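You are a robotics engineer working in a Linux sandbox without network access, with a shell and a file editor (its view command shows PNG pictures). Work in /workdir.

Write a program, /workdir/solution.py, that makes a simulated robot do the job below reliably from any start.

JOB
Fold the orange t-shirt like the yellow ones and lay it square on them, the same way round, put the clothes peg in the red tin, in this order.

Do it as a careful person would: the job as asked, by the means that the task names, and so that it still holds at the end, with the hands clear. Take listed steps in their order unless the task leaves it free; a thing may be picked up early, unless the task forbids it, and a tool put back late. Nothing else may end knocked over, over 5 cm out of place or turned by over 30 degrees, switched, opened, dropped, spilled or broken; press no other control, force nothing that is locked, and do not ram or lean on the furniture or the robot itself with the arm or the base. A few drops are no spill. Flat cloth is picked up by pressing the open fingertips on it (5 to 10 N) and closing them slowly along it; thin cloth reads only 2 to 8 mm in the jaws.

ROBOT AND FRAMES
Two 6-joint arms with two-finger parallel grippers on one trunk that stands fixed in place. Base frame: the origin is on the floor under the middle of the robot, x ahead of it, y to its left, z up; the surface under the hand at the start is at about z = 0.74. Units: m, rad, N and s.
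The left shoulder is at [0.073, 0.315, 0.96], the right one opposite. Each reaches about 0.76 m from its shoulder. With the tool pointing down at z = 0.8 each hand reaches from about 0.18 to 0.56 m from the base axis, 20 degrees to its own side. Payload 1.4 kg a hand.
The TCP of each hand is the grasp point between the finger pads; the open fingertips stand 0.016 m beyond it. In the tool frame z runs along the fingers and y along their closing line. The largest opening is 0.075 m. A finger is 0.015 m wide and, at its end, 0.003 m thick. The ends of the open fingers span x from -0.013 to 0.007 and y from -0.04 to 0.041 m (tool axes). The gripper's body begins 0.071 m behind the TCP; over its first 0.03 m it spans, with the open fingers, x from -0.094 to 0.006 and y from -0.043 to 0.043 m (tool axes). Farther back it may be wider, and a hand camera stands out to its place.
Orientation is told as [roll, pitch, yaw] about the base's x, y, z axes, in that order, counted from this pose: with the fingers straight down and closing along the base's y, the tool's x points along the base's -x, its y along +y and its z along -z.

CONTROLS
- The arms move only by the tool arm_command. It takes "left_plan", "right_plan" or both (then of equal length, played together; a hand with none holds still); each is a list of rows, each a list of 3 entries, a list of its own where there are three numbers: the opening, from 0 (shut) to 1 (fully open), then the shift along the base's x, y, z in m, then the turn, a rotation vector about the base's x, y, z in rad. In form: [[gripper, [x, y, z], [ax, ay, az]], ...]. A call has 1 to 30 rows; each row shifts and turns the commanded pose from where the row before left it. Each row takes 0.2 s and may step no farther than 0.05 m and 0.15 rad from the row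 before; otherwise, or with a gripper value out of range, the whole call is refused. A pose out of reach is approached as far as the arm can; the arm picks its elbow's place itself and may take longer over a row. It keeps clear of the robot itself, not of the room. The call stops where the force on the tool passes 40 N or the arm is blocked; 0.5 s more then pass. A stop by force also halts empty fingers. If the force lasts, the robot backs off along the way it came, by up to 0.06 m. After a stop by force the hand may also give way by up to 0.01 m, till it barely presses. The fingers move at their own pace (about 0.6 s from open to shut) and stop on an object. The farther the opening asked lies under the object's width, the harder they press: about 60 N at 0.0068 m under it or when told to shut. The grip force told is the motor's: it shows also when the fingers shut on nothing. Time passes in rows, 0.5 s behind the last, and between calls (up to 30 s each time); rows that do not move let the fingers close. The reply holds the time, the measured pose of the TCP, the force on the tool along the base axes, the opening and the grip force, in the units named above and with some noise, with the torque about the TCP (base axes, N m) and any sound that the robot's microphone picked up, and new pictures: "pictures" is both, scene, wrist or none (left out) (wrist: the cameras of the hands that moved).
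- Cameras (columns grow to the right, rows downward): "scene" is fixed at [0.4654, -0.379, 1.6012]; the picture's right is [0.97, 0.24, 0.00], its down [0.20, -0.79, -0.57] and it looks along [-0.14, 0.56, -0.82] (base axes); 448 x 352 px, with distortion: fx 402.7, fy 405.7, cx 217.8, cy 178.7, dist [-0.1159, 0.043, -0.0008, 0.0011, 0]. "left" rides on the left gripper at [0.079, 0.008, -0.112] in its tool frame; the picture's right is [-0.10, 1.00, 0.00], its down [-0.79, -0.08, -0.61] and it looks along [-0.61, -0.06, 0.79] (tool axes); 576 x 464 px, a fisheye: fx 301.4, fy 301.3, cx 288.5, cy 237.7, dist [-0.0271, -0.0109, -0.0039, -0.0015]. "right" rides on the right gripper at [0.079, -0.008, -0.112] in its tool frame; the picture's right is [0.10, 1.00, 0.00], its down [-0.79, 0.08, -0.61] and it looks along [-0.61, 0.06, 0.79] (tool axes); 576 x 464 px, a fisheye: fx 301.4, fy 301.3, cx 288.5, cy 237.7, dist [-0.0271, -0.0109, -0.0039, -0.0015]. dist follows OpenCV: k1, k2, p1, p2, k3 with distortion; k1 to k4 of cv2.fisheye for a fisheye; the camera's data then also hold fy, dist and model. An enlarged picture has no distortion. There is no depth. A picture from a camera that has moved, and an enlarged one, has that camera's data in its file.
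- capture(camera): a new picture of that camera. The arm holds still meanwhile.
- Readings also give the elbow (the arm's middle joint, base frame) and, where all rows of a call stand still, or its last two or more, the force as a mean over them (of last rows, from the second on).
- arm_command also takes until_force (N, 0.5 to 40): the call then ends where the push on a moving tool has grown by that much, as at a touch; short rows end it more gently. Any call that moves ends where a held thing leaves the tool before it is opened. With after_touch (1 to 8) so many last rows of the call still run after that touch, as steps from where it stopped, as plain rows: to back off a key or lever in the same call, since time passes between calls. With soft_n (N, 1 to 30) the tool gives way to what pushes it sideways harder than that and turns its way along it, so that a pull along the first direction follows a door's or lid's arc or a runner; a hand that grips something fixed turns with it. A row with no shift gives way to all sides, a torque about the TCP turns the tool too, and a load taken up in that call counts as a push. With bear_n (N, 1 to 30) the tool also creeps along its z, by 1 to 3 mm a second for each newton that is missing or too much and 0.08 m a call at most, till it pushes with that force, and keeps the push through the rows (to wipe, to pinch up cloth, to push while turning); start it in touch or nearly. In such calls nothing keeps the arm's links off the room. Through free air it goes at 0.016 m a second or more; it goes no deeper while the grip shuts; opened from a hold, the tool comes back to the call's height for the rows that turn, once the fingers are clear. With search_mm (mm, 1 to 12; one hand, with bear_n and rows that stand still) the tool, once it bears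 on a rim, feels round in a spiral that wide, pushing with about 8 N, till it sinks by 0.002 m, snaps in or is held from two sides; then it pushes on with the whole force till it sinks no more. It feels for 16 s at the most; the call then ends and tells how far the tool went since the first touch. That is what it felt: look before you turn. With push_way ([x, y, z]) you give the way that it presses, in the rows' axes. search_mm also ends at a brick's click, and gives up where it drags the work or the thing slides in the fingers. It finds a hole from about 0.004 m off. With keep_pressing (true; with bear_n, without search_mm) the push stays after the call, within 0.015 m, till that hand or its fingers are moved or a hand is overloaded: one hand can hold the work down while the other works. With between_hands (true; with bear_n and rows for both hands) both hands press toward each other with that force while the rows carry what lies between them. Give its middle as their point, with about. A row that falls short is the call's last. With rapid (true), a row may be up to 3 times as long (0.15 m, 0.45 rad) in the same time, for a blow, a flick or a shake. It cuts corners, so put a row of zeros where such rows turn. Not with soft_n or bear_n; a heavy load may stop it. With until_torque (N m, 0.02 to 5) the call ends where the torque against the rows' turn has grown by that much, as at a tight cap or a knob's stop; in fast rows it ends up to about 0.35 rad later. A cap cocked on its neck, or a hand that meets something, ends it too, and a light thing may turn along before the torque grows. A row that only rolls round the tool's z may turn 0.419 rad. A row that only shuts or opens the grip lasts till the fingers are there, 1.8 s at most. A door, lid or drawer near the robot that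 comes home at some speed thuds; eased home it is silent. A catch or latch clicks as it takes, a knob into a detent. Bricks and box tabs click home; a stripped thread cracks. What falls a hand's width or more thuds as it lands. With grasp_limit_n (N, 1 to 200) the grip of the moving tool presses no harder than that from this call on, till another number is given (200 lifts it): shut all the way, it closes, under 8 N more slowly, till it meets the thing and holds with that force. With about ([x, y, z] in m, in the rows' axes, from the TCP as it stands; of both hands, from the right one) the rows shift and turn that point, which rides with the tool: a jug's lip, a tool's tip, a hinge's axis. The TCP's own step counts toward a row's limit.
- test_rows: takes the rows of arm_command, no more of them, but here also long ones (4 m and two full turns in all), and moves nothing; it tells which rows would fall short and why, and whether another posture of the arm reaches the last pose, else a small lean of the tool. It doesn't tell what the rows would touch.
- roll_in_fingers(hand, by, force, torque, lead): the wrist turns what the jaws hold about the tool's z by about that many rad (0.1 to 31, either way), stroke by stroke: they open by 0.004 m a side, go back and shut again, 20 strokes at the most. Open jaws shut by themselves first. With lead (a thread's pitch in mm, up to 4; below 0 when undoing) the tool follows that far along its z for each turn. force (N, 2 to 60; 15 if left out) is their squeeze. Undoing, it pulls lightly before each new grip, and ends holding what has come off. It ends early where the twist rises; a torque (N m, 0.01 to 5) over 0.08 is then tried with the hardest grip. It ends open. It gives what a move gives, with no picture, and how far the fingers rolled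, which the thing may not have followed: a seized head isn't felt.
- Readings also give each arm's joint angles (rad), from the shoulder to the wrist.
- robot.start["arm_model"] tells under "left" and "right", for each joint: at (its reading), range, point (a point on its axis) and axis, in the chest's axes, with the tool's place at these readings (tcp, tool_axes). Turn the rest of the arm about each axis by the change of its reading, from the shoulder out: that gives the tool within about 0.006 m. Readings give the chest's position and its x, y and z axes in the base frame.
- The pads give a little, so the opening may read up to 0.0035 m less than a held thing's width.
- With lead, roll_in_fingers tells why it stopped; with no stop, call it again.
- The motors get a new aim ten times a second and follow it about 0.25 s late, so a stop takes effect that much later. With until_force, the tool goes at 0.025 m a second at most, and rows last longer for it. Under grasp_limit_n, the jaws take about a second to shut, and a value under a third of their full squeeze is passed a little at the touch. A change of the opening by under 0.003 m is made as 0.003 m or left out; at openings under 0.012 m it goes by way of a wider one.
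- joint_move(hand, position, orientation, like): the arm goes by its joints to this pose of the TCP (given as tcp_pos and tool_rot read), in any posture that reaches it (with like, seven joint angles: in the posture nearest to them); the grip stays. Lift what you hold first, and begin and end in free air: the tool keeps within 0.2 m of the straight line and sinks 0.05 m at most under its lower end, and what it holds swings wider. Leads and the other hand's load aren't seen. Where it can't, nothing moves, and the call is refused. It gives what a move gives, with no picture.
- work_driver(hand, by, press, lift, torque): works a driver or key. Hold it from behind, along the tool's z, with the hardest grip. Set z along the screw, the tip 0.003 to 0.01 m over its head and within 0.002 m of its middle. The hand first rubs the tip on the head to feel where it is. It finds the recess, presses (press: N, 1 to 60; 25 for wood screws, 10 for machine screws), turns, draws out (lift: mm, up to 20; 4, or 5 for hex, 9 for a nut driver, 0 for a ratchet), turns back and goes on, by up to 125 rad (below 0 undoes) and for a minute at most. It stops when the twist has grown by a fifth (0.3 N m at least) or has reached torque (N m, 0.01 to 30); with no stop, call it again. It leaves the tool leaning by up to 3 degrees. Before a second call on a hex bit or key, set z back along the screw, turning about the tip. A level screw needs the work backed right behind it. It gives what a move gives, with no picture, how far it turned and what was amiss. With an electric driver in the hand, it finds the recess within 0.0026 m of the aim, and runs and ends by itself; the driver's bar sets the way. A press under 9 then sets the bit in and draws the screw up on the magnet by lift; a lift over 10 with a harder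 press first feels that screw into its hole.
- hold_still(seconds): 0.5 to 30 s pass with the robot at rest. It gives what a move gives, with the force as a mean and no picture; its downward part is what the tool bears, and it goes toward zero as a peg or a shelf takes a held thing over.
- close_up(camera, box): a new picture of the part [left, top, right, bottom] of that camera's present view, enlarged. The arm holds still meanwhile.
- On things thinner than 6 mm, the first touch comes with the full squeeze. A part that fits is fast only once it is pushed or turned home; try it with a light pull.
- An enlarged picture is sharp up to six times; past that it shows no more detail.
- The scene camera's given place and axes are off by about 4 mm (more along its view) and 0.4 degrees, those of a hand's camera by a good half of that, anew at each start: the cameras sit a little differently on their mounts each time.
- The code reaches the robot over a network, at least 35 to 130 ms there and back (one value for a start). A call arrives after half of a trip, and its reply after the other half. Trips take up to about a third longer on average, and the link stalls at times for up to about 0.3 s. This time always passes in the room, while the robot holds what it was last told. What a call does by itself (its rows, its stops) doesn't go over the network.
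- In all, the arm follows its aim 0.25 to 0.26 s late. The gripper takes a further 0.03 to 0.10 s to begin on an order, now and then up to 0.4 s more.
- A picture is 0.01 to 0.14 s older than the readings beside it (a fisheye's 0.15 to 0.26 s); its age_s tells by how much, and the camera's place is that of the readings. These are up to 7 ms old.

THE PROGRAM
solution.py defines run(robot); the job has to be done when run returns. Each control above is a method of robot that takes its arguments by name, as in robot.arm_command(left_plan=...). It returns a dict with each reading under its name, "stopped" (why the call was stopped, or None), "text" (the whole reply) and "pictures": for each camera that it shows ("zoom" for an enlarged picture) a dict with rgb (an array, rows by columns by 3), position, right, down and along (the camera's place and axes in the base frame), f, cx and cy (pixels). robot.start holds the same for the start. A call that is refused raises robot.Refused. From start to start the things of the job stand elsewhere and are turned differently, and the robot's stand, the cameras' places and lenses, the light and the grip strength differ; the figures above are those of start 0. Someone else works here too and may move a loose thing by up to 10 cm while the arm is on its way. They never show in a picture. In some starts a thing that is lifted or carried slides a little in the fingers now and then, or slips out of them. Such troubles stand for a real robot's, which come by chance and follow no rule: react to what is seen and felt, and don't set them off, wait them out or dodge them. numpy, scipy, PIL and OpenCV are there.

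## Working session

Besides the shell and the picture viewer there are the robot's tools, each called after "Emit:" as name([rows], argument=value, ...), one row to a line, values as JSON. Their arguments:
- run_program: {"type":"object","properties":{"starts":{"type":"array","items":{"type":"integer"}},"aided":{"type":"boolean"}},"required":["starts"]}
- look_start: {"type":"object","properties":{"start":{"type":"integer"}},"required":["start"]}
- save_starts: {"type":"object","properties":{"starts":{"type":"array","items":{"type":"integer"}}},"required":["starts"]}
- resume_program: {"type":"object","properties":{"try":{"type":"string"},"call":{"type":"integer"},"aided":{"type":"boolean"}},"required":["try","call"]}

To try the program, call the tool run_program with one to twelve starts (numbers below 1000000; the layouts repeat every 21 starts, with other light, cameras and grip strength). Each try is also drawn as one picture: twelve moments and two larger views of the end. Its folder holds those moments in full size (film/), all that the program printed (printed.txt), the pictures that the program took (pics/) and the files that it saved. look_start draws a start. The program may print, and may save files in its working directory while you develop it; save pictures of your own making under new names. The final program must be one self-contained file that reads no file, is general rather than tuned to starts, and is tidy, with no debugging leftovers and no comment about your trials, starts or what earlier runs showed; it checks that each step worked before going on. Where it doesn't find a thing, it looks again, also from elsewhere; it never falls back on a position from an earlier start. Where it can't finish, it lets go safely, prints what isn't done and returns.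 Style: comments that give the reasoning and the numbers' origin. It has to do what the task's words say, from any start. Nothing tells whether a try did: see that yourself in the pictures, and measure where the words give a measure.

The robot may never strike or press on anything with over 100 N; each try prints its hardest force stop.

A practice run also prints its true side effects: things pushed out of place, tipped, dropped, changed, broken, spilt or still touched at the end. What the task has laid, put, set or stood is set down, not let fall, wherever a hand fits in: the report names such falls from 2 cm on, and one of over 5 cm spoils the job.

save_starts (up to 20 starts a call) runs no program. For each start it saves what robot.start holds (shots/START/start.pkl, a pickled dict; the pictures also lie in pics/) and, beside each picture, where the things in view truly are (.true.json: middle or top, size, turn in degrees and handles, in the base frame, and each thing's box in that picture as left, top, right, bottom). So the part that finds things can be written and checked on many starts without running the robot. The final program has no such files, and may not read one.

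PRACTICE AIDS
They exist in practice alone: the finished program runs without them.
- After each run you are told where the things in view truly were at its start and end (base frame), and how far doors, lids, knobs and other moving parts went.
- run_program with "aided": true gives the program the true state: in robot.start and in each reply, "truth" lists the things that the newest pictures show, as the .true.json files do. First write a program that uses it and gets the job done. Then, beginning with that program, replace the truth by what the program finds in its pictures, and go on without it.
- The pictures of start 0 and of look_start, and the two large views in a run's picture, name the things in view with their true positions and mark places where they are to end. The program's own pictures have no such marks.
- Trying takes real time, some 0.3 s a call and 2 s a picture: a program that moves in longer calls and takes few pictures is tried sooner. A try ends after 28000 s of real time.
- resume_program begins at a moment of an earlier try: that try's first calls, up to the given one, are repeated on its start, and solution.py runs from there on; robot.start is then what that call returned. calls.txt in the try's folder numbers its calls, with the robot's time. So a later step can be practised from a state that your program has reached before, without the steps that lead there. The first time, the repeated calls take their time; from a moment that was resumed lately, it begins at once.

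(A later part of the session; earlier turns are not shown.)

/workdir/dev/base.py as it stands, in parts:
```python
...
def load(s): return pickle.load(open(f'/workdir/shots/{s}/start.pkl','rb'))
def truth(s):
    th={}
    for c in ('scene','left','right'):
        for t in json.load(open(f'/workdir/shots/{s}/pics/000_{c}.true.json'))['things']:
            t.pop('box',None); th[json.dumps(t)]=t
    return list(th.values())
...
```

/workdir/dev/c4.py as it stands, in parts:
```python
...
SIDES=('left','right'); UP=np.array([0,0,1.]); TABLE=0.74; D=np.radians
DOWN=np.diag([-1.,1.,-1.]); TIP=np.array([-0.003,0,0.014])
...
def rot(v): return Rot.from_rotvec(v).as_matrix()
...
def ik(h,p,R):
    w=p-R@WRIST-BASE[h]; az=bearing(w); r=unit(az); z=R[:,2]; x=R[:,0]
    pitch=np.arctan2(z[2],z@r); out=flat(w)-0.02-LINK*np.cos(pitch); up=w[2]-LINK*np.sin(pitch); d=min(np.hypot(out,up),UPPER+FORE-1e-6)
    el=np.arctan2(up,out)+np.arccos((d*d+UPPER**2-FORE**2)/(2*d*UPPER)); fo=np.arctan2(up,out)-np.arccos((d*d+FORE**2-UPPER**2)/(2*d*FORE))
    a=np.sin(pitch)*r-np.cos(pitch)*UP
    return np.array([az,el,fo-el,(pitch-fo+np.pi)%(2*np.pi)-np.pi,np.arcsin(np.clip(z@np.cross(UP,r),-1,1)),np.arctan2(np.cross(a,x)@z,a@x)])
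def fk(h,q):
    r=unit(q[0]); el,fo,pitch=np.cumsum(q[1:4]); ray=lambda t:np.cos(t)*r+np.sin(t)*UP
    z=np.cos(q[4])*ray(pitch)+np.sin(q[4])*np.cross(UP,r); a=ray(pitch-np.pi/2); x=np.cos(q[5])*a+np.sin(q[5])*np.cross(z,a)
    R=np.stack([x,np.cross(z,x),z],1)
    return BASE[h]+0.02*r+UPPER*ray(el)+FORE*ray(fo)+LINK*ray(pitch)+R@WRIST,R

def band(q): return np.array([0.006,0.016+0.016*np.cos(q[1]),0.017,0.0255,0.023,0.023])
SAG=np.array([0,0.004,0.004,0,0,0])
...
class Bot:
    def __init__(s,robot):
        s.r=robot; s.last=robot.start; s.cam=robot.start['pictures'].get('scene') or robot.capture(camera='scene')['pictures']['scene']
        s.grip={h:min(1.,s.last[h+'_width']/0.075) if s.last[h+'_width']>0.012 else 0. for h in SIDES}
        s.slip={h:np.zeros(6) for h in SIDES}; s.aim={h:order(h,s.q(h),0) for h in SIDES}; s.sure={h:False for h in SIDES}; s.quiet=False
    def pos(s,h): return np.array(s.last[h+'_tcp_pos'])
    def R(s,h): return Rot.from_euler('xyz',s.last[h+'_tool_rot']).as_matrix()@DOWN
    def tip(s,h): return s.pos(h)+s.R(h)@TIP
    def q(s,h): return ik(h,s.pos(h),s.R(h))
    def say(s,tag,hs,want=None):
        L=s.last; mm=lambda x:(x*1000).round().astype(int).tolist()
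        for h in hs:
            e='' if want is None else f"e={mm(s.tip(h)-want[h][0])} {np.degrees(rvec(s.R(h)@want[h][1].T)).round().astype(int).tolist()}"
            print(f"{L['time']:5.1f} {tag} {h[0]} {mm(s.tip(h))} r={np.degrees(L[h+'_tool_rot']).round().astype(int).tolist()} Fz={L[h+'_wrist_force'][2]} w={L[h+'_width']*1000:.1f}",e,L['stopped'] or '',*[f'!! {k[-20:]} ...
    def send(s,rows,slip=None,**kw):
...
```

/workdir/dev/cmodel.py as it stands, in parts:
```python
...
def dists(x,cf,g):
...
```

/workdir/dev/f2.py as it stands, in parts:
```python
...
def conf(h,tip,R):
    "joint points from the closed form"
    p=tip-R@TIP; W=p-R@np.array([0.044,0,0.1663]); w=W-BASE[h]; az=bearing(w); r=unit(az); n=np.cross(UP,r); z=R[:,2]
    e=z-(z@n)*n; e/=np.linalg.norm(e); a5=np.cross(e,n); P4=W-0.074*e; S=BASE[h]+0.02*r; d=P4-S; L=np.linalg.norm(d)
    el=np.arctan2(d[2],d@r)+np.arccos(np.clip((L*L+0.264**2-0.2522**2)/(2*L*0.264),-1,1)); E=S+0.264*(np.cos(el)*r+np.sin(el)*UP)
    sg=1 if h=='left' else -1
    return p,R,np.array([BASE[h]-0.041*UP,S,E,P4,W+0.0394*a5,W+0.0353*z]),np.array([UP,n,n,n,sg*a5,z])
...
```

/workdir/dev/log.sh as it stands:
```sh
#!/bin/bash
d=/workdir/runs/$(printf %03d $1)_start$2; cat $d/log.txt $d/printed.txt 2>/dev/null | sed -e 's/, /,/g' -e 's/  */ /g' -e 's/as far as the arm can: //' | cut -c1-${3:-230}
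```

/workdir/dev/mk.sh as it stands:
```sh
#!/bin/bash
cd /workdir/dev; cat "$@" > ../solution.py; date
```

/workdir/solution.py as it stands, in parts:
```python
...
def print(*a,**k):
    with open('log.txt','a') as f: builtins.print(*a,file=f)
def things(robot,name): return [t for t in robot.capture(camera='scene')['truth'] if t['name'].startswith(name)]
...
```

```bash
cd /workdir/dev; cat > mock.py <<'E'
"mock.py START: runs solution.py on a kinematic stand-in, to catch errors and tight clearances"
import sys,os,copy,builtins
from base import load,truth
import f2,cmodel,c4
from c4 import *
class Refused(Exception): pass
class Mock:
    Refused=Refused
    def __init__(s,n):
        s.start=load(n); s.start['truth']=truth(n); s.L={k:v for k,v in s.start.items() if 'joints allow' not in k}; s.L['stopped']=None; s.L['text']=''; s.n=0; s.pics=0
        s.aim={h:(np.array(s.L[h+'_tcp_pos']),Rot.from_euler('xyz',s.L[h+'_tool_rot']).as_matrix()@DOWN) for h in SIDES}; s.q={h:ik(h,*s.aim[h]) for h in SIDES}
    def reply(s):
        for h in SIDES:
            p,R=fk(h,s.q[h]); s.L[h+'_tcp_pos']=p.tolist(); s.L[h+'_tool_rot']=Rot.from_matrix(R@DOWN).as_euler('xyz').tolist()
        s.n+=1; return dict(s.L)
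    def arm_command(s,left_plan=None,right_plan=None,**kw):
        pl={h:r for h,r in zip(SIDES,(left_plan,right_plan)) if r}; N={len(r) for r in pl.values()}; assert len(N)==1 and 1<=max(N)<=30; worst={}
        for i in range(max(N)):
            for h,r in pl.items():
                g,d,t=r[i]; assert 0<=g<=1 and np.linalg.norm(d)<=0.05*(3 if kw.get('rapid') else 1) and np.linalg.norm(t)<=0.15*(3 if kw.get('rapid') else 1),r[i]
                s.aim[h]=(s.aim[h][0]+d,rot(t)@s.aim[h][1]); qa=ik(h,*s.aim[h])-SAG; s.q[h]=np.clip(s.q[h],qa-band(s.q[h]),qa+band(s.q[h])); s.L[h+'_width']=max(0.003,g*0.075)
                s.L[h+'_wrist_force']=[0,0,kw.get('bear_n',0)]
            cf={}
            for h in SIDES: p,R=fk(h,s.q[h]); cf[h]=[np.array(a)[None] for a in f2.conf(h,p+R@TIP,R)]
            for k,v in cmodel.dists(f2.CP,cf,np.zeros(1))[0].items(): worst[k]=min(worst.get(k,9),v[0])
        if 'bear_n' in kw:
            for h in pl:
                p,R=fk(h,s.q[h]); low=(p+R@TIP)[2]-abs(R[2,1])*s.L[h+'_width']/2; p[2]-=np.clip(low-0.746,-0.02,0.03); s.q[h]=ik(h,p,R); s.aim[h]=fk(h,s.q[h]+SAG+band(s.q[h])*np.sign(ik(h,p-0.02*UP,R)-s.q[h]))
        s.L['time']+=0.2*max(N)+0.6
        if min(worst.values())<0.02: builtins.print('      TIGHT',{k:int(v*1000) for k,v in worst.items() if v<0.02},[np.round(fk(h,s.q[h])[0],2).tolist() for h in SIDES])
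        return s.reply()
    def joint_move(s,hand,position,orientation,like=None):
        s.aim[hand]=(np.array(position),Rot.from_euler('xyz',orientation).as_matrix()@DOWN); s.q[hand]=ik(hand,*s.aim[hand]); return s.reply()
    def capture(s,camera): s.pics+=1; return s.reply()
    def close_up(s,camera,box): s.pics+=1; r=s.reply(); r['pictures']={'zoom':s.start['pictures'][camera]}; return r
    def hold_still(s,seconds): return s.reply()
src=open('../solution.py').read().replace("with open('log.txt','a') as f: builtins.print(*a,file=f)","builtins.print(*a)"); g={}; exec(src,g)
if len(sys.argv)>2: exec(open(sys.argv[2]).read(),g)
os.makedirs('/tmp/mock',exist_ok=True); os.chdir('/tmp/mock')
for n in sys.argv[1].split(','):
    m=Mock(int(n)); builtins.print('== start',n); g['run'](m); builtins.print('time',round(m.L['time']),'calls',m.n,'pics',m.pics)
E
python3 mock.py 1 | cut -c1-150 | head -20;  python3 mock.py 3,4,6,8,11,13,17,19,2,9,10 | grep -E 'TIGHT|unre|Error|==' | head -40
```

```text
== start 1
  3.0 clear l [299, 249, 948] r=[0, 0, 0] Fz=0 w=75.0 e=[-1, -1, -2] [0, 0, 0] 
  3.0 clear r [220, -520, 927] r=[0, 0, -52] Fz=0 w=75.0 e=[0, 0, -3] [0, 0, 0] 
  5.2 above l [488, 60, 819] r=[-45, 0, -7] Fz=0 w=45.0 e=[1, 0, -1] [0, 0, 0] 
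  6.4 near l [487, 60, 772] r=[-45, 0, -7] Fz=0 w=45.0 e=[-1, 0, 0] [0, 0, 0] 
  7.8 jaws l [487, 60, 762] r=[-45, 0, -7] Fz=4 w=45.0  
 10.4 in l [479, -8, 762] r=[-46, -1, -8] Fz=2 w=45.0  
 11.4 jaws l [479, -8, 762] r=[-46, -1, -8] Fz=0 w=3.0  
 12.4 up l [481, -7, 798] r=[-45, 0, -7] Fz=0 w=3.0 e=[2, 0, 6] [0, 0, 0] 
RES lean 45 sp 0.03 n 2 z 0.742 adv 0.048 moved [0.0, 0.0, 0.0, 0.0] w 0.003
 13.2 jaws l [481, -7, 798] r=[-45, 0, -7] Fz=0 w=45.0  
 14.6 off l [488, 51, 858] r=[-45, 0, -7] Fz=0 w=45.0 e=[-1, -1, 0] [0, 0, 0] 
 15.8 above l [418, 72, 822] r=[-55, 0, -7] Fz=0 w=45.0 e=[0, 0, 0] [0, 0, 0] 
 17.0 near l [418, 72, 774] r=[-55, 0, -7] Fz=0 w=45.0 e=[0, 0, 0] [0, 0, 0] 
 18.4 jaws l [418, 72, 764] r=[-55, 0, -7] Fz=4 w=45.0  
 21.0 in l [417, 2, 765] r=[-56, -2, -8] Fz=2 w=45.0  
 22.0 jaws l [417, 2, 765] r=[-56, -2, -8] Fz=0 w=3.0  
 23.0 up l [418, 3, 799] r=[-55, 0, -7] Fz=0 w=3.0 e=[1, 1, 5] [0, 0, 0] 
RES lean 55 sp 0.03 n 2 z 0.742 adv 0.050 moved [0.0, 0.0, 0.0, 0.0] w 0.003
 23.8 jaws l [418, 3, 800] r=[-55, 0, -7] Fz=0 w=45.0  
== start 3
== start 4
== start 6
== start 8
== start 11
== start 13
== start 17
== start 19
== start 2
      TIGHT {'left': -5} [[0.28, 0.06, 0.78], [0.22, -0.52, 0.94]]
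      TIGHT {'left': -5} [[0.28, 0.06, 0.77], [0.22, -0.52, 0.94]]
      TIGHT {'left': 4} [[0.31, -0.01, 0.77], [0.22, -0.52, 0.94]]
      TIGHT {'left': 17} [[0.31, -0.01, 0.77], [0.22, -0.52, 0.94]]
      TIGHT {'left': 16} [[0.29, 0.05, 0.87], [0.22, -0.52, 0.94]]
== start 9
== start 10
```

Emit:
run_program(starts=[1,3,4,6,8,11,13,17,19,2,9,10], aided=true)

```text
start 1: the program ran to its end; ended at 42 s after 36 calls; force stops 3, the hardest at 40 N; side effects: none; picture: runs/016_start1/film.png
truly, at the start (base frame, m): orange t-shirt middle [0.497, -0.113, 0.742], its own corners (two of the hem, then the upper outer ends) [[0.288, 0.081, 0.742], [0.247, -0.249, 0.742], [0.579, -0.377, 0.743], [0.642, 0.123, 0.743]], the middle of its top edge [0.698, -0.138, 0.742], 100% lying open; clothes peg middle [0.537, 0.368, 0.747], turned -89.0 degrees; peg tin top [0.653, 0.319, 0.744], turned -67.0 degrees; folded yellow t-shirt middle [0.341, 0.342, 0.771], turned -106.0 degrees; folded yellow t-shirt middle [0.348, 0.332, 0.75], turned -109.0 degrees
truly, at the end (base frame, m): orange t-shirt middle [0.497, -0.113, 0.742], its own corners (two of the hem, then the upper outer ends) [[0.29, 0.082, 0.742], [0.247, -0.249, 0.742], [0.579, -0.377, 0.742], [0.638, 0.122, 0.742]], the middle of its top edge [0.698, -0.138, 0.742], 100% lying open; clothes peg middle [0.537, 0.368, 0.747], turned -89.0 degrees; peg tin top [0.653, 0.319, 0.744], turned -67.0 degrees; porch post middle [0.29, -0.525, 0.764], turned -90.0 degrees; gable with a hole middle [0.295, -0.585, 0.777], turned 0.0 degrees; porch post middle [0.37, -0.525, 0.764], turned -90.0 degrees; long plain log middle [0.295, -0.645, 0.75], turned 0.0 degrees; long green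 log middle [0.295, -0.695, 0.75], turned 0.0 degrees; red tin middle [0.653, 0.319, 0.76], turned -67.0 degrees; folded yellow t-shirt middle [0.341, 0.342, 0.771], turned -106.0 degrees; folded yellow t-shirt middle [0.348, 0.332, 0.75], turned -109.0 degrees; long plain log middle [0.295, -0.745, 0.75], turned 0.0 degrees; chimney middle [0.47, -0.525, 0.759], turned -90.0 degrees; plain gable middle [0.475, -0.585, 0.777], turned 0.0 degrees; long green log middle [0.475, -0.645, 0.75], turned 0.0 degrees; long plain log middle [0.295, -0.795, 0.75], turned 0.0 degrees

start 3: the program ran to its end; ended at 41 s after 36 calls; force stops 2, the hardest at 40 N; side effects: none; picture: runs/016_start3/film.png
truly, at the start (base frame, m): orange t-shirt middle [0.41, -0.187, 0.742], its own corners (two of the hem, then the upper outer ends) [[0.176, -0.024, 0.742], [0.181, -0.357, 0.742], [0.529, -0.437, 0.742], [0.521, 0.067, 0.743]], the middle of its top edge [0.613, -0.184, 0.742], 100% lying open; clothes peg middle [0.474, 0.278, 0.747], turned -90.0 degrees; peg tin top [0.592, 0.255, 0.744], turned -65.0 degrees; folded yellow t-shirt middle [0.292, 0.279, 0.771], turned -79.0 degrees; folded yellow t-shirt middle [0.305, 0.279, 0.75], turned -82.0 degrees
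truly, at the end (base frame, m): orange t-shirt middle [0.409, -0.188, 0.743], its own corners (two of the hem, then the upper outer ends) [[0.203, -0.015, 0.742], [0.18, -0.345, 0.742], [0.53, -0.435, 0.742], [0.48, 0.047, 0.742]], the middle of its top edge [0.609, -0.18, 0.742], 99% lying open; clothes peg middle [0.474, 0.278, 0.747], turned -90.0 degrees; peg tin top [0.592, 0.255, 0.744], turned -65.0 degrees; porch post middle [0.24, -0.575, 0.764], turned -90.0 degrees; porch post middle [0.32, -0.575, 0.764], turned -90.0 degrees; gable with a hole middle [0.245, -0.635, 0.777], turned 0.0 degrees; long plain log middle [0.245, -0.695, 0.75], turned 0.0 degrees; folded yellow t-shirt middle [0.292, 0.279, 0.771], turned -79.0 degrees; chimney middle [0.42, -0.575, 0.759], turned -90.0 degrees; folded yellow t-shirt middle [0.305, 0.279, 0.75], turned -82.0 degrees; plain gable middle [0.425, -0.635, 0.777], turned 0.0 degrees; long green log middle [0.245, -0.745, 0.75], turned 0.0 degrees; red tin middle [0.592, 0.255, 0.76], turned -65.0 degrees; long green log middle [0.425, -0.695, 0.75], turned 0.0 degrees; long plain log middle [0.245, -0.795, 0.75], turned 0.0 degrees; long plain log middle [0.425, -0.745, 0.75], turned 0.0 degrees

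start 4: the program ran to its end; ended at 39 s after 33 calls; force stops 2, the hardest at 40 N; side effects: none; picture: runs/016_start4/film.png
truly, at the start (base frame, m): orange t-shirt middle [0.492, -0.098, 0.742], its own corners (two of the hem, then the upper outer ends) [[0.234, 0.025, 0.742], [0.294, -0.303, 0.742], [0.65, -0.326, 0.743], [0.56, 0.171, 0.743]], the middle of its top edge [0.692, -0.062, 0.742], 100% lying open; clothes peg middle [0.515, 0.396, 0.747], turned -73.0 degrees; peg tin top [0.668, 0.339, 0.744], turned -112.0 degrees; folded yellow t-shirt middle [0.336, 0.309, 0.771], turned -88.0 degrees; folded yellow t-shirt middle [0.347, 0.302, 0.75], turned -90.0 degrees
truly, at the end (base frame, m): orange t-shirt middle [0.488, -0.104, 0.743], its own corners (two of the hem, then the upper outer ends) [[0.241, 0.026, 0.742], [0.293, -0.302, 0.742], [0.651, -0.324, 0.742], [0.506, 0.125, 0.741]], the middle of its top edge [0.686, -0.059, 0.742], 99% lying open; clothes peg middle [0.515, 0.396, 0.747], turned -73.0 degrees; peg tin top [0.668, 0.339, 0.744], turned -112.0 degrees; gable with a hole middle [0.295, -0.535, 0.777], turned 0.0 degrees; porch post middle [0.29, -0.475, 0.764], turned -90.0 degrees; long plain log middle [0.295, -0.595, 0.75], turned 0.0 degrees; folded yellow t-shirt middle [0.336, 0.309, 0.771], turned -88.0 degrees; folded yellow t-shirt middle [0.347, 0.302, 0.75], turned -90.0 degrees; long green log middle [0.295, -0.645, 0.75], turned 0.0 degrees; porch post middle [0.37, -0.475, 0.764], turned -90.0 degrees; long plain log middle [0.295, -0.695, 0.75], turned 0.0 degrees; long plain log middle [0.295, -0.745, 0.75], turned 0.0 degrees; plain gable middle [0.475, -0.535, 0.777],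 turned 0.0 degrees; chimney middle [0.47, -0.475, 0.759], turned -90.0 degrees; long green log middle [0.475, -0.595, 0.75], turned 0.0 degrees; red tin middle [0.668, 0.339, 0.76], turned -112.0 degrees

start 6: the program ran to its end; ended at 38 s after 34 calls; force stops 1, the hardest at 40 N; side effects: none; picture: runs/016_start6/film.png
truly, at the start (base frame, m): orange t-shirt middle [0.45, -0.177, 0.742], its own corners (two of the hem, then the upper outer ends) [[0.209, -0.025, 0.742], [0.229, -0.357, 0.742], [0.58, -0.421, 0.743], [0.549, 0.082, 0.743]], the middle of its top edge [0.653, -0.164, 0.742], 100% lying open; clothes peg middle [0.486, 0.206, 0.747], turned -89.0 degrees; peg tin top [0.637, 0.212, 0.744], turned -99.0 degrees; folded yellow t-shirt middle [0.305, 0.282, 0.771], turned -82.0 degrees; folded yellow t-shirt middle [0.319, 0.281, 0.75], turned -84.0 degrees
truly, at the end (base frame, m): orange t-shirt middle [0.447, -0.184, 0.744], its own corners (two of the hem, then the upper outer ends) [[0.235, -0.026, 0.742], [0.229, -0.357, 0.742], [0.58, -0.421, 0.742], [0.505, 0.052, 0.741]], the middle of its top edge [0.65, -0.163, 0.742], 97% lying open; clothes peg middle [0.486, 0.206, 0.747], turned -89.0 degrees; peg tin top [0.637, 0.212, 0.744], turned -99.0 degrees; porch post middle [0.24, -0.575, 0.764], turned -90.0 degrees; porch post middle [0.32, -0.575, 0.764], turned -90.0 degrees; gable with a hole middle [0.245, -0.635, 0.777], turned 0.0 degrees; long plain log middle [0.245, -0.695, 0.75], turned 0.0 degrees; folded yellow t-shirt middle [0.305, 0.282, 0.771], turned -82.0 degrees; folded yellow t-shirt middle [0.319, 0.281, 0.75], turned -84.0 degrees; chimney middle [0.42, -0.575, 0.759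], turned -90.0 degrees; plain gable middle [0.425, -0.635, 0.777], turned 0.0 degrees; red tin middle [0.637, 0.212, 0.76], turned -99.0 degrees; long green log middle [0.245, -0.745, 0.75], turned 0.0 degrees; long green log middle [0.425, -0.695, 0.75], turned 0.0 degrees; long plain log middle [0.245, -0.795, 0.75], turned 0.0 degrees; long plain log middle [0.425, -0.745, 0.75], turned 0.0 degrees

start 8: the program ran to its end; ended at 39 s after 35 calls; force stops 2, the hardest at 40 N; side effects: none; picture: runs/016_start8/film.png
truly, at the start (base frame, m): orange t-shirt middle [0.458, -0.14, 0.742], its own corners (two of the hem, then the upper outer ends) [[0.218, 0.014, 0.742], [0.236, -0.318, 0.742], [0.586, -0.386, 0.743], [0.559, 0.118, 0.743]], the middle of its top edge [0.661, -0.129, 0.742], 100% lying open; clothes peg middle [0.554, 0.269, 0.747], turned -76.0 degrees; peg tin top [0.667, 0.286, 0.744], turned -72.0 degrees; folded yellow t-shirt middle [0.347, 0.293, 0.771], turned -92.0 degrees; folded yellow t-shirt middle [0.357, 0.283, 0.75], turned -94.0 degrees
truly, at the end (base frame, m): orange t-shirt middle [0.457, -0.147, 0.744], its own corners (two of the hem, then the upper outer ends) [[0.245, 0.019, 0.742], [0.235, -0.313, 0.742], [0.586, -0.386, 0.742], [0.508, 0.081, 0.742]], the middle of its top edge [0.659, -0.129, 0.742], 97% lying open; clothes peg middle [0.554, 0.269, 0.747], turned -76.0 degrees; peg tin top [0.667, 0.286, 0.744], turned -72.0 degrees; porch post middle [0.29, -0.525, 0.764], turned -90.0 degrees; gable with a hole middle [0.295, -0.585, 0.777], turned 0.0 degrees; porch post middle [0.37, -0.525, 0.764], turned -90.0 degrees; long plain log middle [0.295, -0.645, 0.75],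 turned 0.0 degrees; folded yellow t-shirt middle [0.347, 0.293, 0.771], turned -92.0 degrees; folded yellow t-shirt middle [0.357, 0.283, 0.75], turned -94.0 degrees; long green log middle [0.295, -0.695, 0.75], turned 0.0 degrees; long plain log middle [0.295, -0.745, 0.75], turned 0.0 degrees; chimney middle [0.47, -0.525, 0.759], turned -90.0 degrees; plain gable middle [0.475, -0.585, 0.777], turned 0.0 degrees; red tin middle [0.667, 0.286, 0.76], turned -72.0 degrees; long plain log middle [0.295, -0.795, 0.75], turned 0.0 degrees; long green log middle [0.475, -0.645, 0.75], turned 0.0 degrees

start 11: the program ran to its end; ended at 38 s after 36 calls; force stops 0; side effects: none; picture: runs/016_start11/film.png
truly, at the start (base frame, m): orange t-shirt middle [0.503, -0.158, 0.742], its own corners (two of the hem, then the upper outer ends) [[0.224, -0.1, 0.742], [0.358, -0.404, 0.742], [0.709, -0.343, 0.743], [0.506, 0.119, 0.743]], the middle of its top edge [0.688, -0.077, 0.742], 100% lying open; clothes peg middle [0.539, 0.258, 0.747], turned -83.0 degrees; peg tin top [0.679, 0.31, 0.744], turned -94.0 degrees; folded yellow t-shirt middle [0.314, 0.307, 0.771], turned -93.0 degrees; folded yellow t-shirt middle [0.324, 0.296, 0.75], turned -95.0 degrees; red tin middle [0.679, 0.31, 0.76], turned -94.0 degrees
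truly, at the end (base frame, m): orange t-shirt middle [0.501, -0.165, 0.743], its own corners (two of the hem, then the upper outer ends) [[0.23, -0.097, 0.742], [0.358, -0.404, 0.742], [0.709, -0.343, 0.742], [0.473, 0.078, 0.742]], the middle of its top edge [0.686, -0.076, 0.742], 100% lying open; clothes peg middle [0.539, 0.258, 0.747], turned -83.0 degrees; peg tin top [0.679, 0.31, 0.744], turned -94.0 degrees; porch post middle [0.29, -0.525, 0.764], turned -90.0 degrees; gable with a hole middle [0.295, -0.585, 0.777], turned 0.0 degrees; porch post middle [0.37, -0.525, 0.764], turned -90.0 degrees; long plain log middle [0.295, -0.645, 0.75], turned 0.0 degrees; long green log middle [0.295, -0.695, 0.75], turned 0.0 degrees; long plain log middle [0.295, -0.745, 0.75], turned 0.0 degrees; chimney middle [0.47, -0.525, 0.759], turned -90.0 degrees; plain gable middle [0.475, -0.585, 0.777], turned 0.0 degrees; long plain log middle [0.295, -0.795, 0.75], turned 0.0 degrees; long green log middle [0.475, -0.645, 0.75], turned 0.0 degrees; folded yellow t-shirt middle [0.314, 0.307, 0.771], turned -93.0 degrees; folded yellow t-shirt middle [0.324, 0.296, 0.75], turned -95.0 degrees; long plain log middle [0.475, -0.695, 0.75], turned 0.0 degrees

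start 13: the program ran to its end; ended at 43 s after 36 calls; force stops 2, the hardest at 40 N; side effects: none; picture: runs/016_start13/film.png
truly, at the start (base frame, m): orange t-shirt middle [0.562, -0.14, 0.742], its own corners (two of the hem, then the upper outer ends) [[0.348, 0.049, 0.742], [0.315, -0.283, 0.742], [0.652, -0.402, 0.743], [0.701, 0.1, 0.743]], the middle of its top edge [0.764, -0.159, 0.742], 100% lying open; clothes peg middle [0.548, 0.263, 0.747], turned -92.0 degrees; peg tin top [0.697, 0.346, 0.744], turned -128.0 degrees; folded yellow t-shirt middle [0.364, 0.279, 0.771], turned -85.0 degrees; folded yellow t-shirt middle [0.377, 0.275, 0.75], turned -88.0 degrees
truly, at the end (base frame, m): orange t-shirt middle [0.548, -0.138, 0.744], its own corners (two of the hem, then the upper outer ends) [[0.356, 0.056, 0.742], [0.315, -0.275, 0.742], [0.657, -0.389, 0.742], [0.6, 0.077, 0.743]], the middle of its top edge [0.746, -0.137, 0.742], 95% lying open; clothes peg middle [0.548, 0.263, 0.747], turned -92.0 degrees; peg tin top [0.697, 0.346, 0.744], turned -128.0 degrees; porch post middle [0.34, -0.525, 0.764], turned -90.0 degrees; gable with a hole middle [0.345, -0.585, 0.777], turned 0.0 degrees; long plain log middle [0.345, -0.645, 0.75], turned 0.0 degrees; porch post middle [0.42, -0.525, 0.764], turned -90.0 degrees; long green log middle [0.345, -0.695, 0.75], turned 0.0 degrees; folded yellow t-shirt middle [0.377, 0.275, 0.75], turned -88.0 degrees; folded yellow t-shirt middle [0.364, 0.279, 0.771], turned -85.0 degrees; long plain log middle [0.345, -0.745, 0.75], turned 0.0 degrees; chimney middle [0.52, -0.525, 0.759], turned -90.0 degrees; plain gable middle [0.525, -0.585, 0.777], turned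 0.0 degrees; long plain log middle [0.345, -0.795, 0.75], turned 0.0 degrees; red tin middle [0.697, 0.346, 0.76], turned -128.0 degrees; long green log middle [0.525, -0.645, 0.75], turned 0.0 degrees

start 17: the program ran to its end; ended at 44 s after 37 calls; force stops 1, the hardest at 40 N; side effects: none; picture: runs/016_start17/film.png
truly, at the start (base frame, m): orange t-shirt middle [0.501, -0.162, 0.742], its own corners (two of the hem, then the upper outer ends) [[0.261, -0.008, 0.742], [0.279, -0.34, 0.742], [0.629, -0.408, 0.743], [0.602, 0.096, 0.743]], the middle of its top edge [0.704, -0.151, 0.742], 100% lying open; clothes peg middle [0.557, 0.347, 0.747], turned -110.0 degrees; peg tin top [0.752, 0.306, 0.744], turned -78.0 degrees; folded yellow t-shirt middle [0.34, 0.304, 0.771], turned -101.0 degrees; folded yellow t-shirt middle [0.348, 0.291, 0.75], turned -104.0 degrees
truly, at the end (base frame, m): orange t-shirt middle [0.489, -0.171, 0.744], its own corners (two of the hem, then the upper outer ends) [[0.277, -0.009, 0.742], [0.278, -0.341, 0.742], [0.632, -0.404, 0.742], [0.514, 0.055, 0.742]], the middle of its top edge [0.69, -0.142, 0.742], 94% lying open; clothes peg middle [0.557, 0.347, 0.747], turned -110.0 degrees; peg tin top [0.752, 0.306, 0.744], turned -78.0 degrees; porch post middle [0.29, -0.525, 0.764], turned -90.0 degrees; gable with a hole middle [0.295, -0.585, 0.777], turned 0.0 degrees; porch post middle [0.37, -0.525, 0.764], turned -90.0 degrees; long plain log middle [0.295, -0.645, 0.75], turned 0.0 degrees; long green log middle [0.295, -0.695, 0.75], turned 0.0 degrees; long plain log middle [0.295, -0.745, 0.75], turned 0.0 degrees; chimney middle [0.47, -0.525, 0.759], turned -90.0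 degrees; plain gable middle [0.475, -0.585, 0.777], turned 0.0 degrees; folded yellow t-shirt middle [0.348, 0.291, 0.75], turned -104.0 degrees; folded yellow t-shirt middle [0.34, 0.304, 0.771], turned -101.0 degrees; long green log middle [0.475, -0.645, 0.75], turned 0.0 degrees; long plain log middle [0.295, -0.795, 0.75], turned 0.0 degrees; long plain log middle [0.475, -0.695, 0.75], turned 0.0 degrees

start 19: the program ran to its end; ended at 44 s after 36 calls; force stops 1, the hardest at 40 N; side effects: none; picture: runs/016_start19/film.png
truly, at the start (base frame, m): orange t-shirt middle [0.517, -0.125, 0.742], its own corners (two of the hem, then the upper outer ends) [[0.237, -0.068, 0.742], [0.373, -0.372, 0.742], [0.724, -0.309, 0.743], [0.518, 0.151, 0.742]], the middle of its top edge [0.702, -0.043, 0.742], 100% lying open; clothes peg middle [0.558, 0.218, 0.747], turned 61.0 degrees; peg tin top [0.669, 0.301, 0.744], turned -98.0 degrees; folded yellow t-shirt middle [0.336, 0.322, 0.771], turned -94.0 degrees; folded yellow t-shirt middle [0.345, 0.309, 0.75], turned -97.0 degrees
truly, at the end (base frame, m): orange t-shirt middle [0.517, -0.136, 0.744], its own corners (two of the hem, then the upper outer ends) [[0.279, -0.058, 0.742], [0.373, -0.371, 0.742], [0.724, -0.309, 0.742], [0.48, 0.103, 0.742]], the middle of its top edge [0.698, -0.043, 0.742], 94% lying open; clothes peg middle [0.558, 0.218, 0.747], turned 61.0 degrees; peg tin top [0.669, 0.301, 0.744], turned -98.0 degrees; porch post middle [0.29, -0.525, 0.764], turned -90.0 degrees; gable with a hole middle [0.295, -0.585, 0.777], turned 0.0 degrees; porch post middle [0.37, -0.525, 0.764], turned -90.0 degrees; long plain log middle [0.295, -0.645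, 0.75], turned 0.0 degrees; folded yellow t-shirt middle [0.336, 0.322, 0.771], turned -94.0 degrees; folded yellow t-shirt middle [0.345, 0.309, 0.75], turned -97.0 degrees; long green log middle [0.295, -0.695, 0.75], turned 0.0 degrees; long plain log middle [0.295, -0.745, 0.75], turned 0.0 degrees; chimney middle [0.47, -0.525, 0.759], turned -90.0 degrees; plain gable middle [0.475, -0.585, 0.777], turned 0.0 degrees; long green log middle [0.475, -0.645, 0.75], turned 0.0 degrees; long plain log middle [0.295, -0.795, 0.75], turned 0.0 degrees; red tin middle [0.669, 0.301, 0.76], turned -98.0 degrees

start 2: the program ran to its end; ended at 34 s after 36 calls; force stops 2, the hardest at 40 N; side effects: none; picture: runs/016_start2/film.png
truly, at the start (base frame, m): orange t-shirt middle [0.44, -0.093, 0.742], its own corners (two of the hem, then the upper outer ends) [[0.171, 0.002, 0.742], [0.264, -0.318, 0.742], [0.621, -0.303, 0.743], [0.479, 0.181, 0.743]], the middle of its top edge [0.635, -0.036, 0.742], 100% lying open; clothes peg middle [0.53, 0.397, 0.747], turned 87.0 degrees; peg tin top [0.693, 0.199, 0.744], turned -83.0 degrees; folded yellow t-shirt middle [0.284, 0.352, 0.771], turned -89.0 degrees; folded yellow t-shirt middle [0.295, 0.344, 0.75], turned -92.0 degrees
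truly, at the end (base frame, m): orange t-shirt middle [0.44, -0.093, 0.742], its own corners (two of the hem, then the upper outer ends) [[0.171, 0.002, 0.742], [0.264, -0.318, 0.742], [0.621, -0.303, 0.742], [0.478, 0.18, 0.742]], the middle of its top edge [0.635, -0.036, 0.742], 100% lying open; clothes peg middle [0.53, 0.397, 0.747], turned 87.0 degrees; peg tin top [0.693, 0.199, 0.744], turned -83.0 degrees; porch post middle [0.24, -0.525, 0.764], turned -90.0 degrees; gable with a hole middle [0.245, -0.585, 0.777], turned 0.0 degrees; porch post middle [0.32, -0.525, 0.764], turned -90.0 degrees; folded yellow t-shirt middle [0.284, 0.352, 0.771], turned -89.0 degrees; long plain log middle [0.245, -0.645, 0.75], turned 0.0 degrees; folded yellow t-shirt middle [0.295, 0.344, 0.75], turned -92.0 degrees; long green log middle [0.245, -0.695, 0.75], turned 0.0 degrees; chimney middle [0.42, -0.525, 0.759], turned -90.0 degrees; plain gable middle [0.425, -0.585, 0.777], turned 0.0 degrees; long plain log middle [0.245, -0.745, 0.75], turned 0.0 degrees; long green log middle [0.425, -0.645, 0.75], turned 0.0 degrees; long plain log middle [0.425, -0.695, 0.75], turned 0.0 degrees; long plain log middle [0.245, -0.795, 0.75], turned 0.0 degrees

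start 9: the program ran to its end; ended at 38 s after 35 calls; force stops 3, the hardest at 40 N; side effects: none; picture: runs/016_start9/film.png
truly, at the start (base frame, m): orange t-shirt middle [0.428, -0.172, 0.742], its own corners (two of the hem, then the upper outer ends) [[0.189, -0.017, 0.742], [0.205, -0.349, 0.742], [0.554, -0.418, 0.743], [0.53, 0.086, 0.743]], the middle of its top edge [0.631, -0.162, 0.742], 100% lying open; clothes peg middle [0.514, 0.224, 0.747], turned -95.0 degrees; peg tin top [0.643, 0.215, 0.744], turned -57.0 degrees; folded yellow t-shirt middle [0.304, 0.319, 0.771], turned -83.0 degrees; folded yellow t-shirt middle [0.317, 0.317, 0.75], turned -86.0 degrees
truly, at the end (base frame, m): orange t-shirt middle [0.424, -0.176, 0.743], its own corners (two of the hem, then the upper outer ends) [[0.193, -0.016, 0.742], [0.205, -0.349, 0.742], [0.555, -0.417, 0.742], [0.484, 0.063, 0.741]], the middle of its top edge [0.627, -0.159, 0.742], 100% lying open; clothes peg middle [0.514, 0.224, 0.747], turned -95.0 degrees; peg tin top [0.643, 0.215, 0.744], turned -57.0 degrees; porch post middle [0.24, -0.525, 0.764], turned -90.0 degrees; gable with a hole middle [0.245, -0.585, 0.777], turned 0.0 degrees; porch post middle [0.32, -0.525, 0.764], turned -90.0 degrees; long plain log middle [0.245, -0.645, 0.75], turned 0.0 degrees; long green log middle [0.245, -0.695, 0.75], turned 0.0 degrees; chimney middle [0.42, -0.525, 0.759], turned -90.0 degrees; plain gable middle [0.425, -0.585, 0.777], turned 0.0 degrees; long plain log middle [0.245, -0.745, 0.75], turned 0.0 degrees; long green log middle [0.425, -0.645, 0.75], turned 0.0 degrees; folded yellow t-shirt middle [0.304, 0.319, 0.771], turned -83.0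 degrees; folded yellow t-shirt middle [0.317, 0.317, 0.75], turned -86.0 degrees; red tin middle [0.643, 0.215, 0.76], turned -57.0 degrees; long plain log middle [0.245, -0.795, 0.75], turned 0.0 degrees

start 10: the program ran to its end; ended at 35 s after 32 calls; force stops 1, the hardest at 40 N; side effects: none; picture: runs/016_start10/film.png
truly, at the start (base frame, m): orange t-shirt middle [0.43, -0.207, 0.742], its own corners (two of the hem, then the upper outer ends) [[0.182, -0.066, 0.742], [0.218, -0.397, 0.742], [0.571, -0.446, 0.743], [0.517, 0.056, 0.743]], the middle of its top edge [0.632, -0.186, 0.742], 100% lying open; clothes peg middle [0.485, 0.236, 0.747], turned -95.0 degrees; peg tin top [0.586, 0.319, 0.744], turned -68.0 degrees; folded yellow t-shirt middle [0.291, 0.293, 0.771], turned -96.0 degrees; folded yellow t-shirt middle [0.3, 0.279, 0.75], turned -98.0 degrees; red tin middle [0.586, 0.319, 0.76], turned -68.0 degrees
truly, at the end (base frame, m): orange t-shirt middle [0.427, -0.216, 0.744], its own corners (two of the hem, then the upper outer ends) [[0.198, -0.063, 0.742], [0.217, -0.395, 0.744], [0.571, -0.446, 0.742], [0.458, 0.008, 0.744]], the middle of its top edge [0.63, -0.185, 0.742], 97% lying open; clothes peg middle [0.485, 0.236, 0.747], turned -95.0 degrees; peg tin top [0.586, 0.319, 0.744], turned -68.0 degrees; porch post middle [0.24, -0.575, 0.764], turned -90.0 degrees; gable with a hole middle [0.245, -0.635, 0.777], turned 0.0 degrees; porch post middle [0.32, -0.575, 0.764], turned -90.0 degrees; long plain log middle [0.245, -0.695, 0.75], turned 0.0 degrees; chimney middle [0.42, -0.575, 0.759], turned -90.0 degrees; long green log middle [0.245, -0.745, 0.75], turned 0.0 degrees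; plain gable middle [0.425, -0.635, 0.777], turned 0.0 degrees; long plain log middle [0.245, -0.795, 0.75], turned 0.0 degrees; long green log middle [0.425, -0.695, 0.75], turned 0.0 degrees; folded yellow t-shirt middle [0.3, 0.279, 0.75], turned -98.0 degrees; folded yellow t-shirt middle [0.291, 0.293, 0.771], turned -96.0 degrees; long plain log middle [0.425, -0.745, 0.75], turned 0.0 degrees; long plain log middle [0.245, -0.845, 0.75], turned 0.0 degrees
```

```bash
cd /workdir/dev; for s in 1 3 4 6 8 11 13 17 19 2 9 10; do ./log.sh 16 $s | grep -E 'RES|Err|!!' | sed "s/^/$s /"; done; ./log.sh 16 1 130
```

```text
1 RES lean 45 sp 0.03 n 2 z 0.742 adv -0.002 moved [0.0,0.0,0.0,0.0] w 0.0
1 RES lean 55 sp 0.03 n 2 z 0.742 adv -0.004 moved [0.0,0.0,0.0,0.0] w 0.0
1 RES lean 62 sp 0.03 n 2 z 0.743 adv 0.009 moved [-0.0,0.0,0.0,1.0] w 0.0
3 RES lean 55 sp 0.03 n 2 z 0.736 adv 0.025 moved [-1.0,0.0,0.0,2.0] w 0.0029
3 RES lean 62 sp 0.03 n 2 z 0.741 adv 0.050 moved [-0.0,-0.0,0.0,0.0] w 0.0026
3 RES lean 45 sp 0.03 n 2 z 0.739 adv 0.007 moved [0.0,0.0,0.0,2.0] w 0.0
4 RES lean 62 sp 0.03 n 2 z 0.745 adv 0.050 moved [-1.0,-1.0,0.0,23.0] w 0.0035
4 RES lean 45 sp 0.03 n 2 z 0.743 adv -0.007 moved [0.0,0.0,0.0,0.0] w 0.0
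4 RES lean 55 sp 0.03 n 2 z 0.745 adv -0.003 moved [0.0,0.0,0.0,0.0] w 0.0
6 RES lean 45 sp 0.2 n 2 z 0.743 adv 0.049 moved [-0.0,0.0,0.0,11.0] w 0.0034
6 RES lean 55 sp 0.2 n 2 z 0.745 adv 0.057 moved [1.0,0.0,0.0,0.0] w 0.0
6 RES lean 62 sp 0.2 n 2 z 0.739 adv -0.003 moved [-0.0,0.0,0.0,-1.0] w 0.0
8 RES lean 55 sp 0.2 n 2 z 0.738 adv 0.057 moved [1.0,0.0,0.0,15.0] w 0.0034
8 RES lean 62 sp 0.2 n 2 z 0.738 adv 0.007 moved [0.0,0.0,0.0,0.0] w 0.0
8 RES lean 45 sp 0.2 n 2 z 0.738 adv 0.024 moved [-0.0,0.0,0.0,2.0] w 0.0
11 RES lean 62 sp 0.2 n 2 z 0.736 adv 0.052 moved [-1.0,0.0,-1.0,15.0] w 0.0019
11 RES lean 45 sp 0.2 n 2 z 0.750 adv 0.057 moved [5.0,0.0,0.0,0.0] w 0.0
11 RES lean 55 sp 0.2 n 2 z 0.758 adv 0.066 moved [0.0,0.0,0.0,0.0] w 0.0
13 RES lean 45 sp 0.03 n 5 z 0.742 adv 0.019 moved [-0.0,0.0,0.0,2.0] w 0.0029
13 RES lean 55 sp 0.03 n 5 z 0.738 adv 0.011 moved [-0.0,0.0,0.0,0.0] w 0.0
13 RES lean 62 sp 0.03 n 5 z 0.739 adv 0.038 moved [0.0,0.0,0.0,13.0] w 0.0026
13  41.4 jaws l [531,-42,765] r=[-66,-5,-6] Fz=0.7 w=44.4 !! s far as the arm can: row 1 (row 1: the arm is stretched; short by 0.0 m and 0.052 rad)
17 RES lean 55 sp 0.03 n 5 z 0.738 adv 0.005 moved [-1.0,0.0,0.0,0.0] w 0.0
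17 RES lean 62 sp 0.03 n 5 z 0.749 adv 0.046 moved [-0.0,0.0,0.0,2.0] w 0.0029
17 RES lean 45 sp 0.03 n 5 z 0.740 adv 0.038 moved [0.0,0.0,0.0,15.0] w 0.002
19 RES lean 62 sp 0.03 n 5 z 0.739 adv 0.056 moved [-2.0,-1.0,0.0,26.0] w 0.0026
19 RES lean 45 sp 0.03 n 5 z 0.752 adv 0.069 moved [4.0,0.0,0.0,0.0] w 0.0017
19 RES lean 55 sp 0.03 n 5 z 0.739 adv -0.002 moved [0.0,0.0,0.0,0.0] w 0.0
2 RES lean 45 sp 0.2 n 5 z 0.748 adv 0.001 moved [0.0,0.0,0.0,0.0] w 0.0
2  14.8 near l [278,50,797] r=[-52,4,16] Fz=2.2 w=44.8 e=[-15,5,23] [2,4,0] !! s far as the arm can: row 2 (row 2: the arm would meet the robot's body; short by 0.016 m and 0.052 rad)
2  15.6 near+ l [278,50,797] r=[-52,4,16] Fz=2.4 w=44.8 e=[-15,5,23] [2,4,0] !! s far as the arm can: row 1 (row 1: the arm would meet the robot's body; short by 0.022 m and 0.087 rad)
2  16.4 near+ l [278,50,797] r=[-52,4,16] Fz=2.8 w=44.8 e=[-15,5,23] [1,4,0] !! s far as the arm can: row 1 (row 1: the arm would meet the robot's body; short by 0.021 m and 0.087 rad)
2  17.1 jaws l [278,50,797] r=[-52,4,16] Fz=1.9 w=44.8 !! s far as the arm can: row 1 (row 1: the arm would meet the robot's body; short by 0.0 m and 0.0 rad)
2  17.9 jaws l [278,50,796] r=[-52,4,16] Fz=2.6 w=44.8 !! s far as the arm can: row 1 (row 1: the arm would meet the robot's body; short by 0.0 m and 0.0 rad)
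2  18.6 jaws l [278,50,796] r=[-52,4,16] Fz=2.9 w=44.8 !! s far as the arm can: row 1 (row 1: the arm would meet the robot's body; short by 0.0 m and 0.0 rad)
2 RES lean 55 sp 0.2 n 5 z 0.774 adv 0.036 moved [0.0,0.0,0.0,0.0] w 0.0
2 RES lean 62 sp 0.2 n 5 z 0.748 adv 0.001 moved [0.0,0.0,0.0,1.0] w 0.0
9 RES lean 55 sp 0.2 n 5 z 0.744 adv 0.014 moved [0.0,0.0,0.0,4.0] w 0.0
9 RES lean 62 sp 0.2 n 5 z 0.745 adv -0.008 moved [0.0,0.0,0.0,0.0] w 0.0
9 RES lean 45 sp 0.2 n 5 z 0.745 adv 0.035 moved [-1.0,0.0,0.0,11.0] w 0.0014
10 RES lean 62 sp 0.2 n 5 z 0.749 adv 0.056 moved [-0.0,1.0,0.0,14.0] w 0.0025
10 RES lean 45 sp 0.2 n 5 z 0.748 adv 0.008 moved [0.0,0.0,0.0,0.0] w 0.0
10 RES lean 55 sp 0.2 n 5 z 0.748 adv 0.053 moved [-1.0,0.0,0.0,23.0] w 0.0028
 3.0 clear l [298,249,949] r=[-1,0,-1] Fz=-1.7 w=75.1 e=[-2,-1,-1] [-1,0,-1] 
 3.0 clear r [221,-526,928] r=[-1,-1,-51] Fz=-0.7 w=75.1 e=[1,-6,-2] [-1,0,0] 
 5.2 above l [486,64,814] r=[-43,1,-6] Fz=-0.2 w=45.0 e=[-1,4,-5] [2,1,1] 
 6.3 near l [488,60,773] r=[-46,0,-8] Fz=1.1 w=45.0 e=[1,-1,1] [-1,0,0] 
 7.7 jaws l [489,59,762] r=[-46,-1,-8] Fz=0.7 w=45.0 
 9.1 jaws l [489,59,761] r=[-46,-1,-8] Fz=4.2 w=44.8 
 10.9 in l [495,41,762] r=[-46,-2,-7] Fz=0.5 w=44.8 stopped in row 7 (left hand): the force on the tool passed its limit at 40 N (
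 12.3 jaws l [494,42,762] r=[-46,-2,-7] Fz=-0.7 w=0.0 
 13.4 up l [491,44,812] r=[-45,0,-7] Fz=-2.0 w=0.0 e=[-3,2,20] [0,0,0] 
RES lean 45 sp 0.03 n 2 z 0.742 adv -0.002 moved [0.0,0.0,0.0,0.0] w 0.0
 14.3 jaws l [487,45,812] r=[-45,1,-7] Fz=-2.3 w=44.8 
 15.7 off l [500,112,871] r=[-44,-1,-6] Fz=0.3 w=44.8 e=[5,7,-1] [0,-1,1] 
 16.9 above l [403,75,812] r=[-54,5,-8] Fz=-2.3 w=44.8 e=[-15,2,-10] [2,5,-1] 
 18.1 near l [419,71,776] r=[-55,0,-7] Fz=1.1 w=44.8 e=[0,-2,2] [0,0,0] 
 19.4 jaws l [421,70,765] r=[-56,0,-7] Fz=1.6 w=44.8 
 20.8 jaws l [421,69,764] r=[-57,0,-7] Fz=4.7 w=44.6 
 22.4 in l [427,56,764] r=[-57,-1,-6] Fz=0.3 w=44.6 stopped in row 6 (left hand): the force on the tool passed its limit at 40 N (
 23.6 jaws l [427,56,764] r=[-57,-1,-5] Fz=-0.6 w=0.0 
 24.5 up l [427,57,813] r=[-55,-1,-7] Fz=-0.8 w=0.0 e=[0,1,18] [-1,-1,0] 
RES lean 55 sp 0.03 n 2 z 0.742 adv -0.004 moved [0.0,0.0,0.0,0.0] w 0.0
 25.5 jaws l [423,59,813] r=[-55,0,-8] Fz=-0.9 w=45.4 
 27.0 off l [430,124,872] r=[-54,0,-7] Fz=-1.9 w=45.4 e=[0,5,-2] [1,0,0] 
 28.4 above l [480,63,818] r=[-61,2,-8] Fz=0.9 w=45.4 e=[-8,-3,-6] [1,2,-1] 
 29.6 near l [487,67,774] r=[-62,2,-7] Fz=2.1 w=45.4 e=[-2,0,-1] [0,2,0] 
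 30.3 near+ l [487,67,771] r=[-62,1,-7] Fz=-3.0 w=45.4 e=[-2,0,-4] [0,1,0] 
 31.7 jaws l [490,67,771] r=[-62,0,-7] Fz=-1.0 w=45.4 
 33.0 jaws l [494,66,770] r=[-62,-1,-7] Fz=0.3 w=45.4 
 34.4 jaws l [495,66,766] r=[-62,-2,-7] Fz=2.2 w=45.4 
 36.9 in l [507,35,767] r=[-64,-3,-5] Fz=1.2 w=45.4 stopped in row 10 (left hand): the force on the tool passed its limit at 40 N 
 38.3 jaws l [507,35,767] r=[-64,-3,-5] Fz=-0.5 w=0.0 
 39.0 up l [507,35,801] r=[-62,0,-7] Fz=0.8 w=0.0 e=[0,0,4] [0,0,0] 
RES lean 62 sp 0.03 n 2 z 0.743 adv 0.009 moved [-0.0,0.0,0.0,1.0] w 0.0
 40.2 jaws l [498,37,800] r=[-61,2,-8] Fz=-0.4 w=44.6 
 41.8 off l [507,101,873] r=[-62,0,-7] Fz=-1.0 w=44.6 e=[1,5,13] [0,0,0] 
```

```bash
cd /workdir/dev; python3 - <<'E'
import cv2,glob,numpy as np
ims=[]
for s,i in ((3,0),(3,1),(4,0),(6,0),(8,0),(17,1),(19,0),(6,1)):
    fs=sorted(glob.glob(f'../runs/016_start{s}/pics/*_left.png'))[1:]
    ims.append(np.vstack([cv2.resize(cv2.imread(f)[90:330,150:430],(245,210)) for f in fs[2*i:2*i+2]]))
cv2.imwrite('o.png',np.hstack(ims))
E
```

```text
(no output)
```

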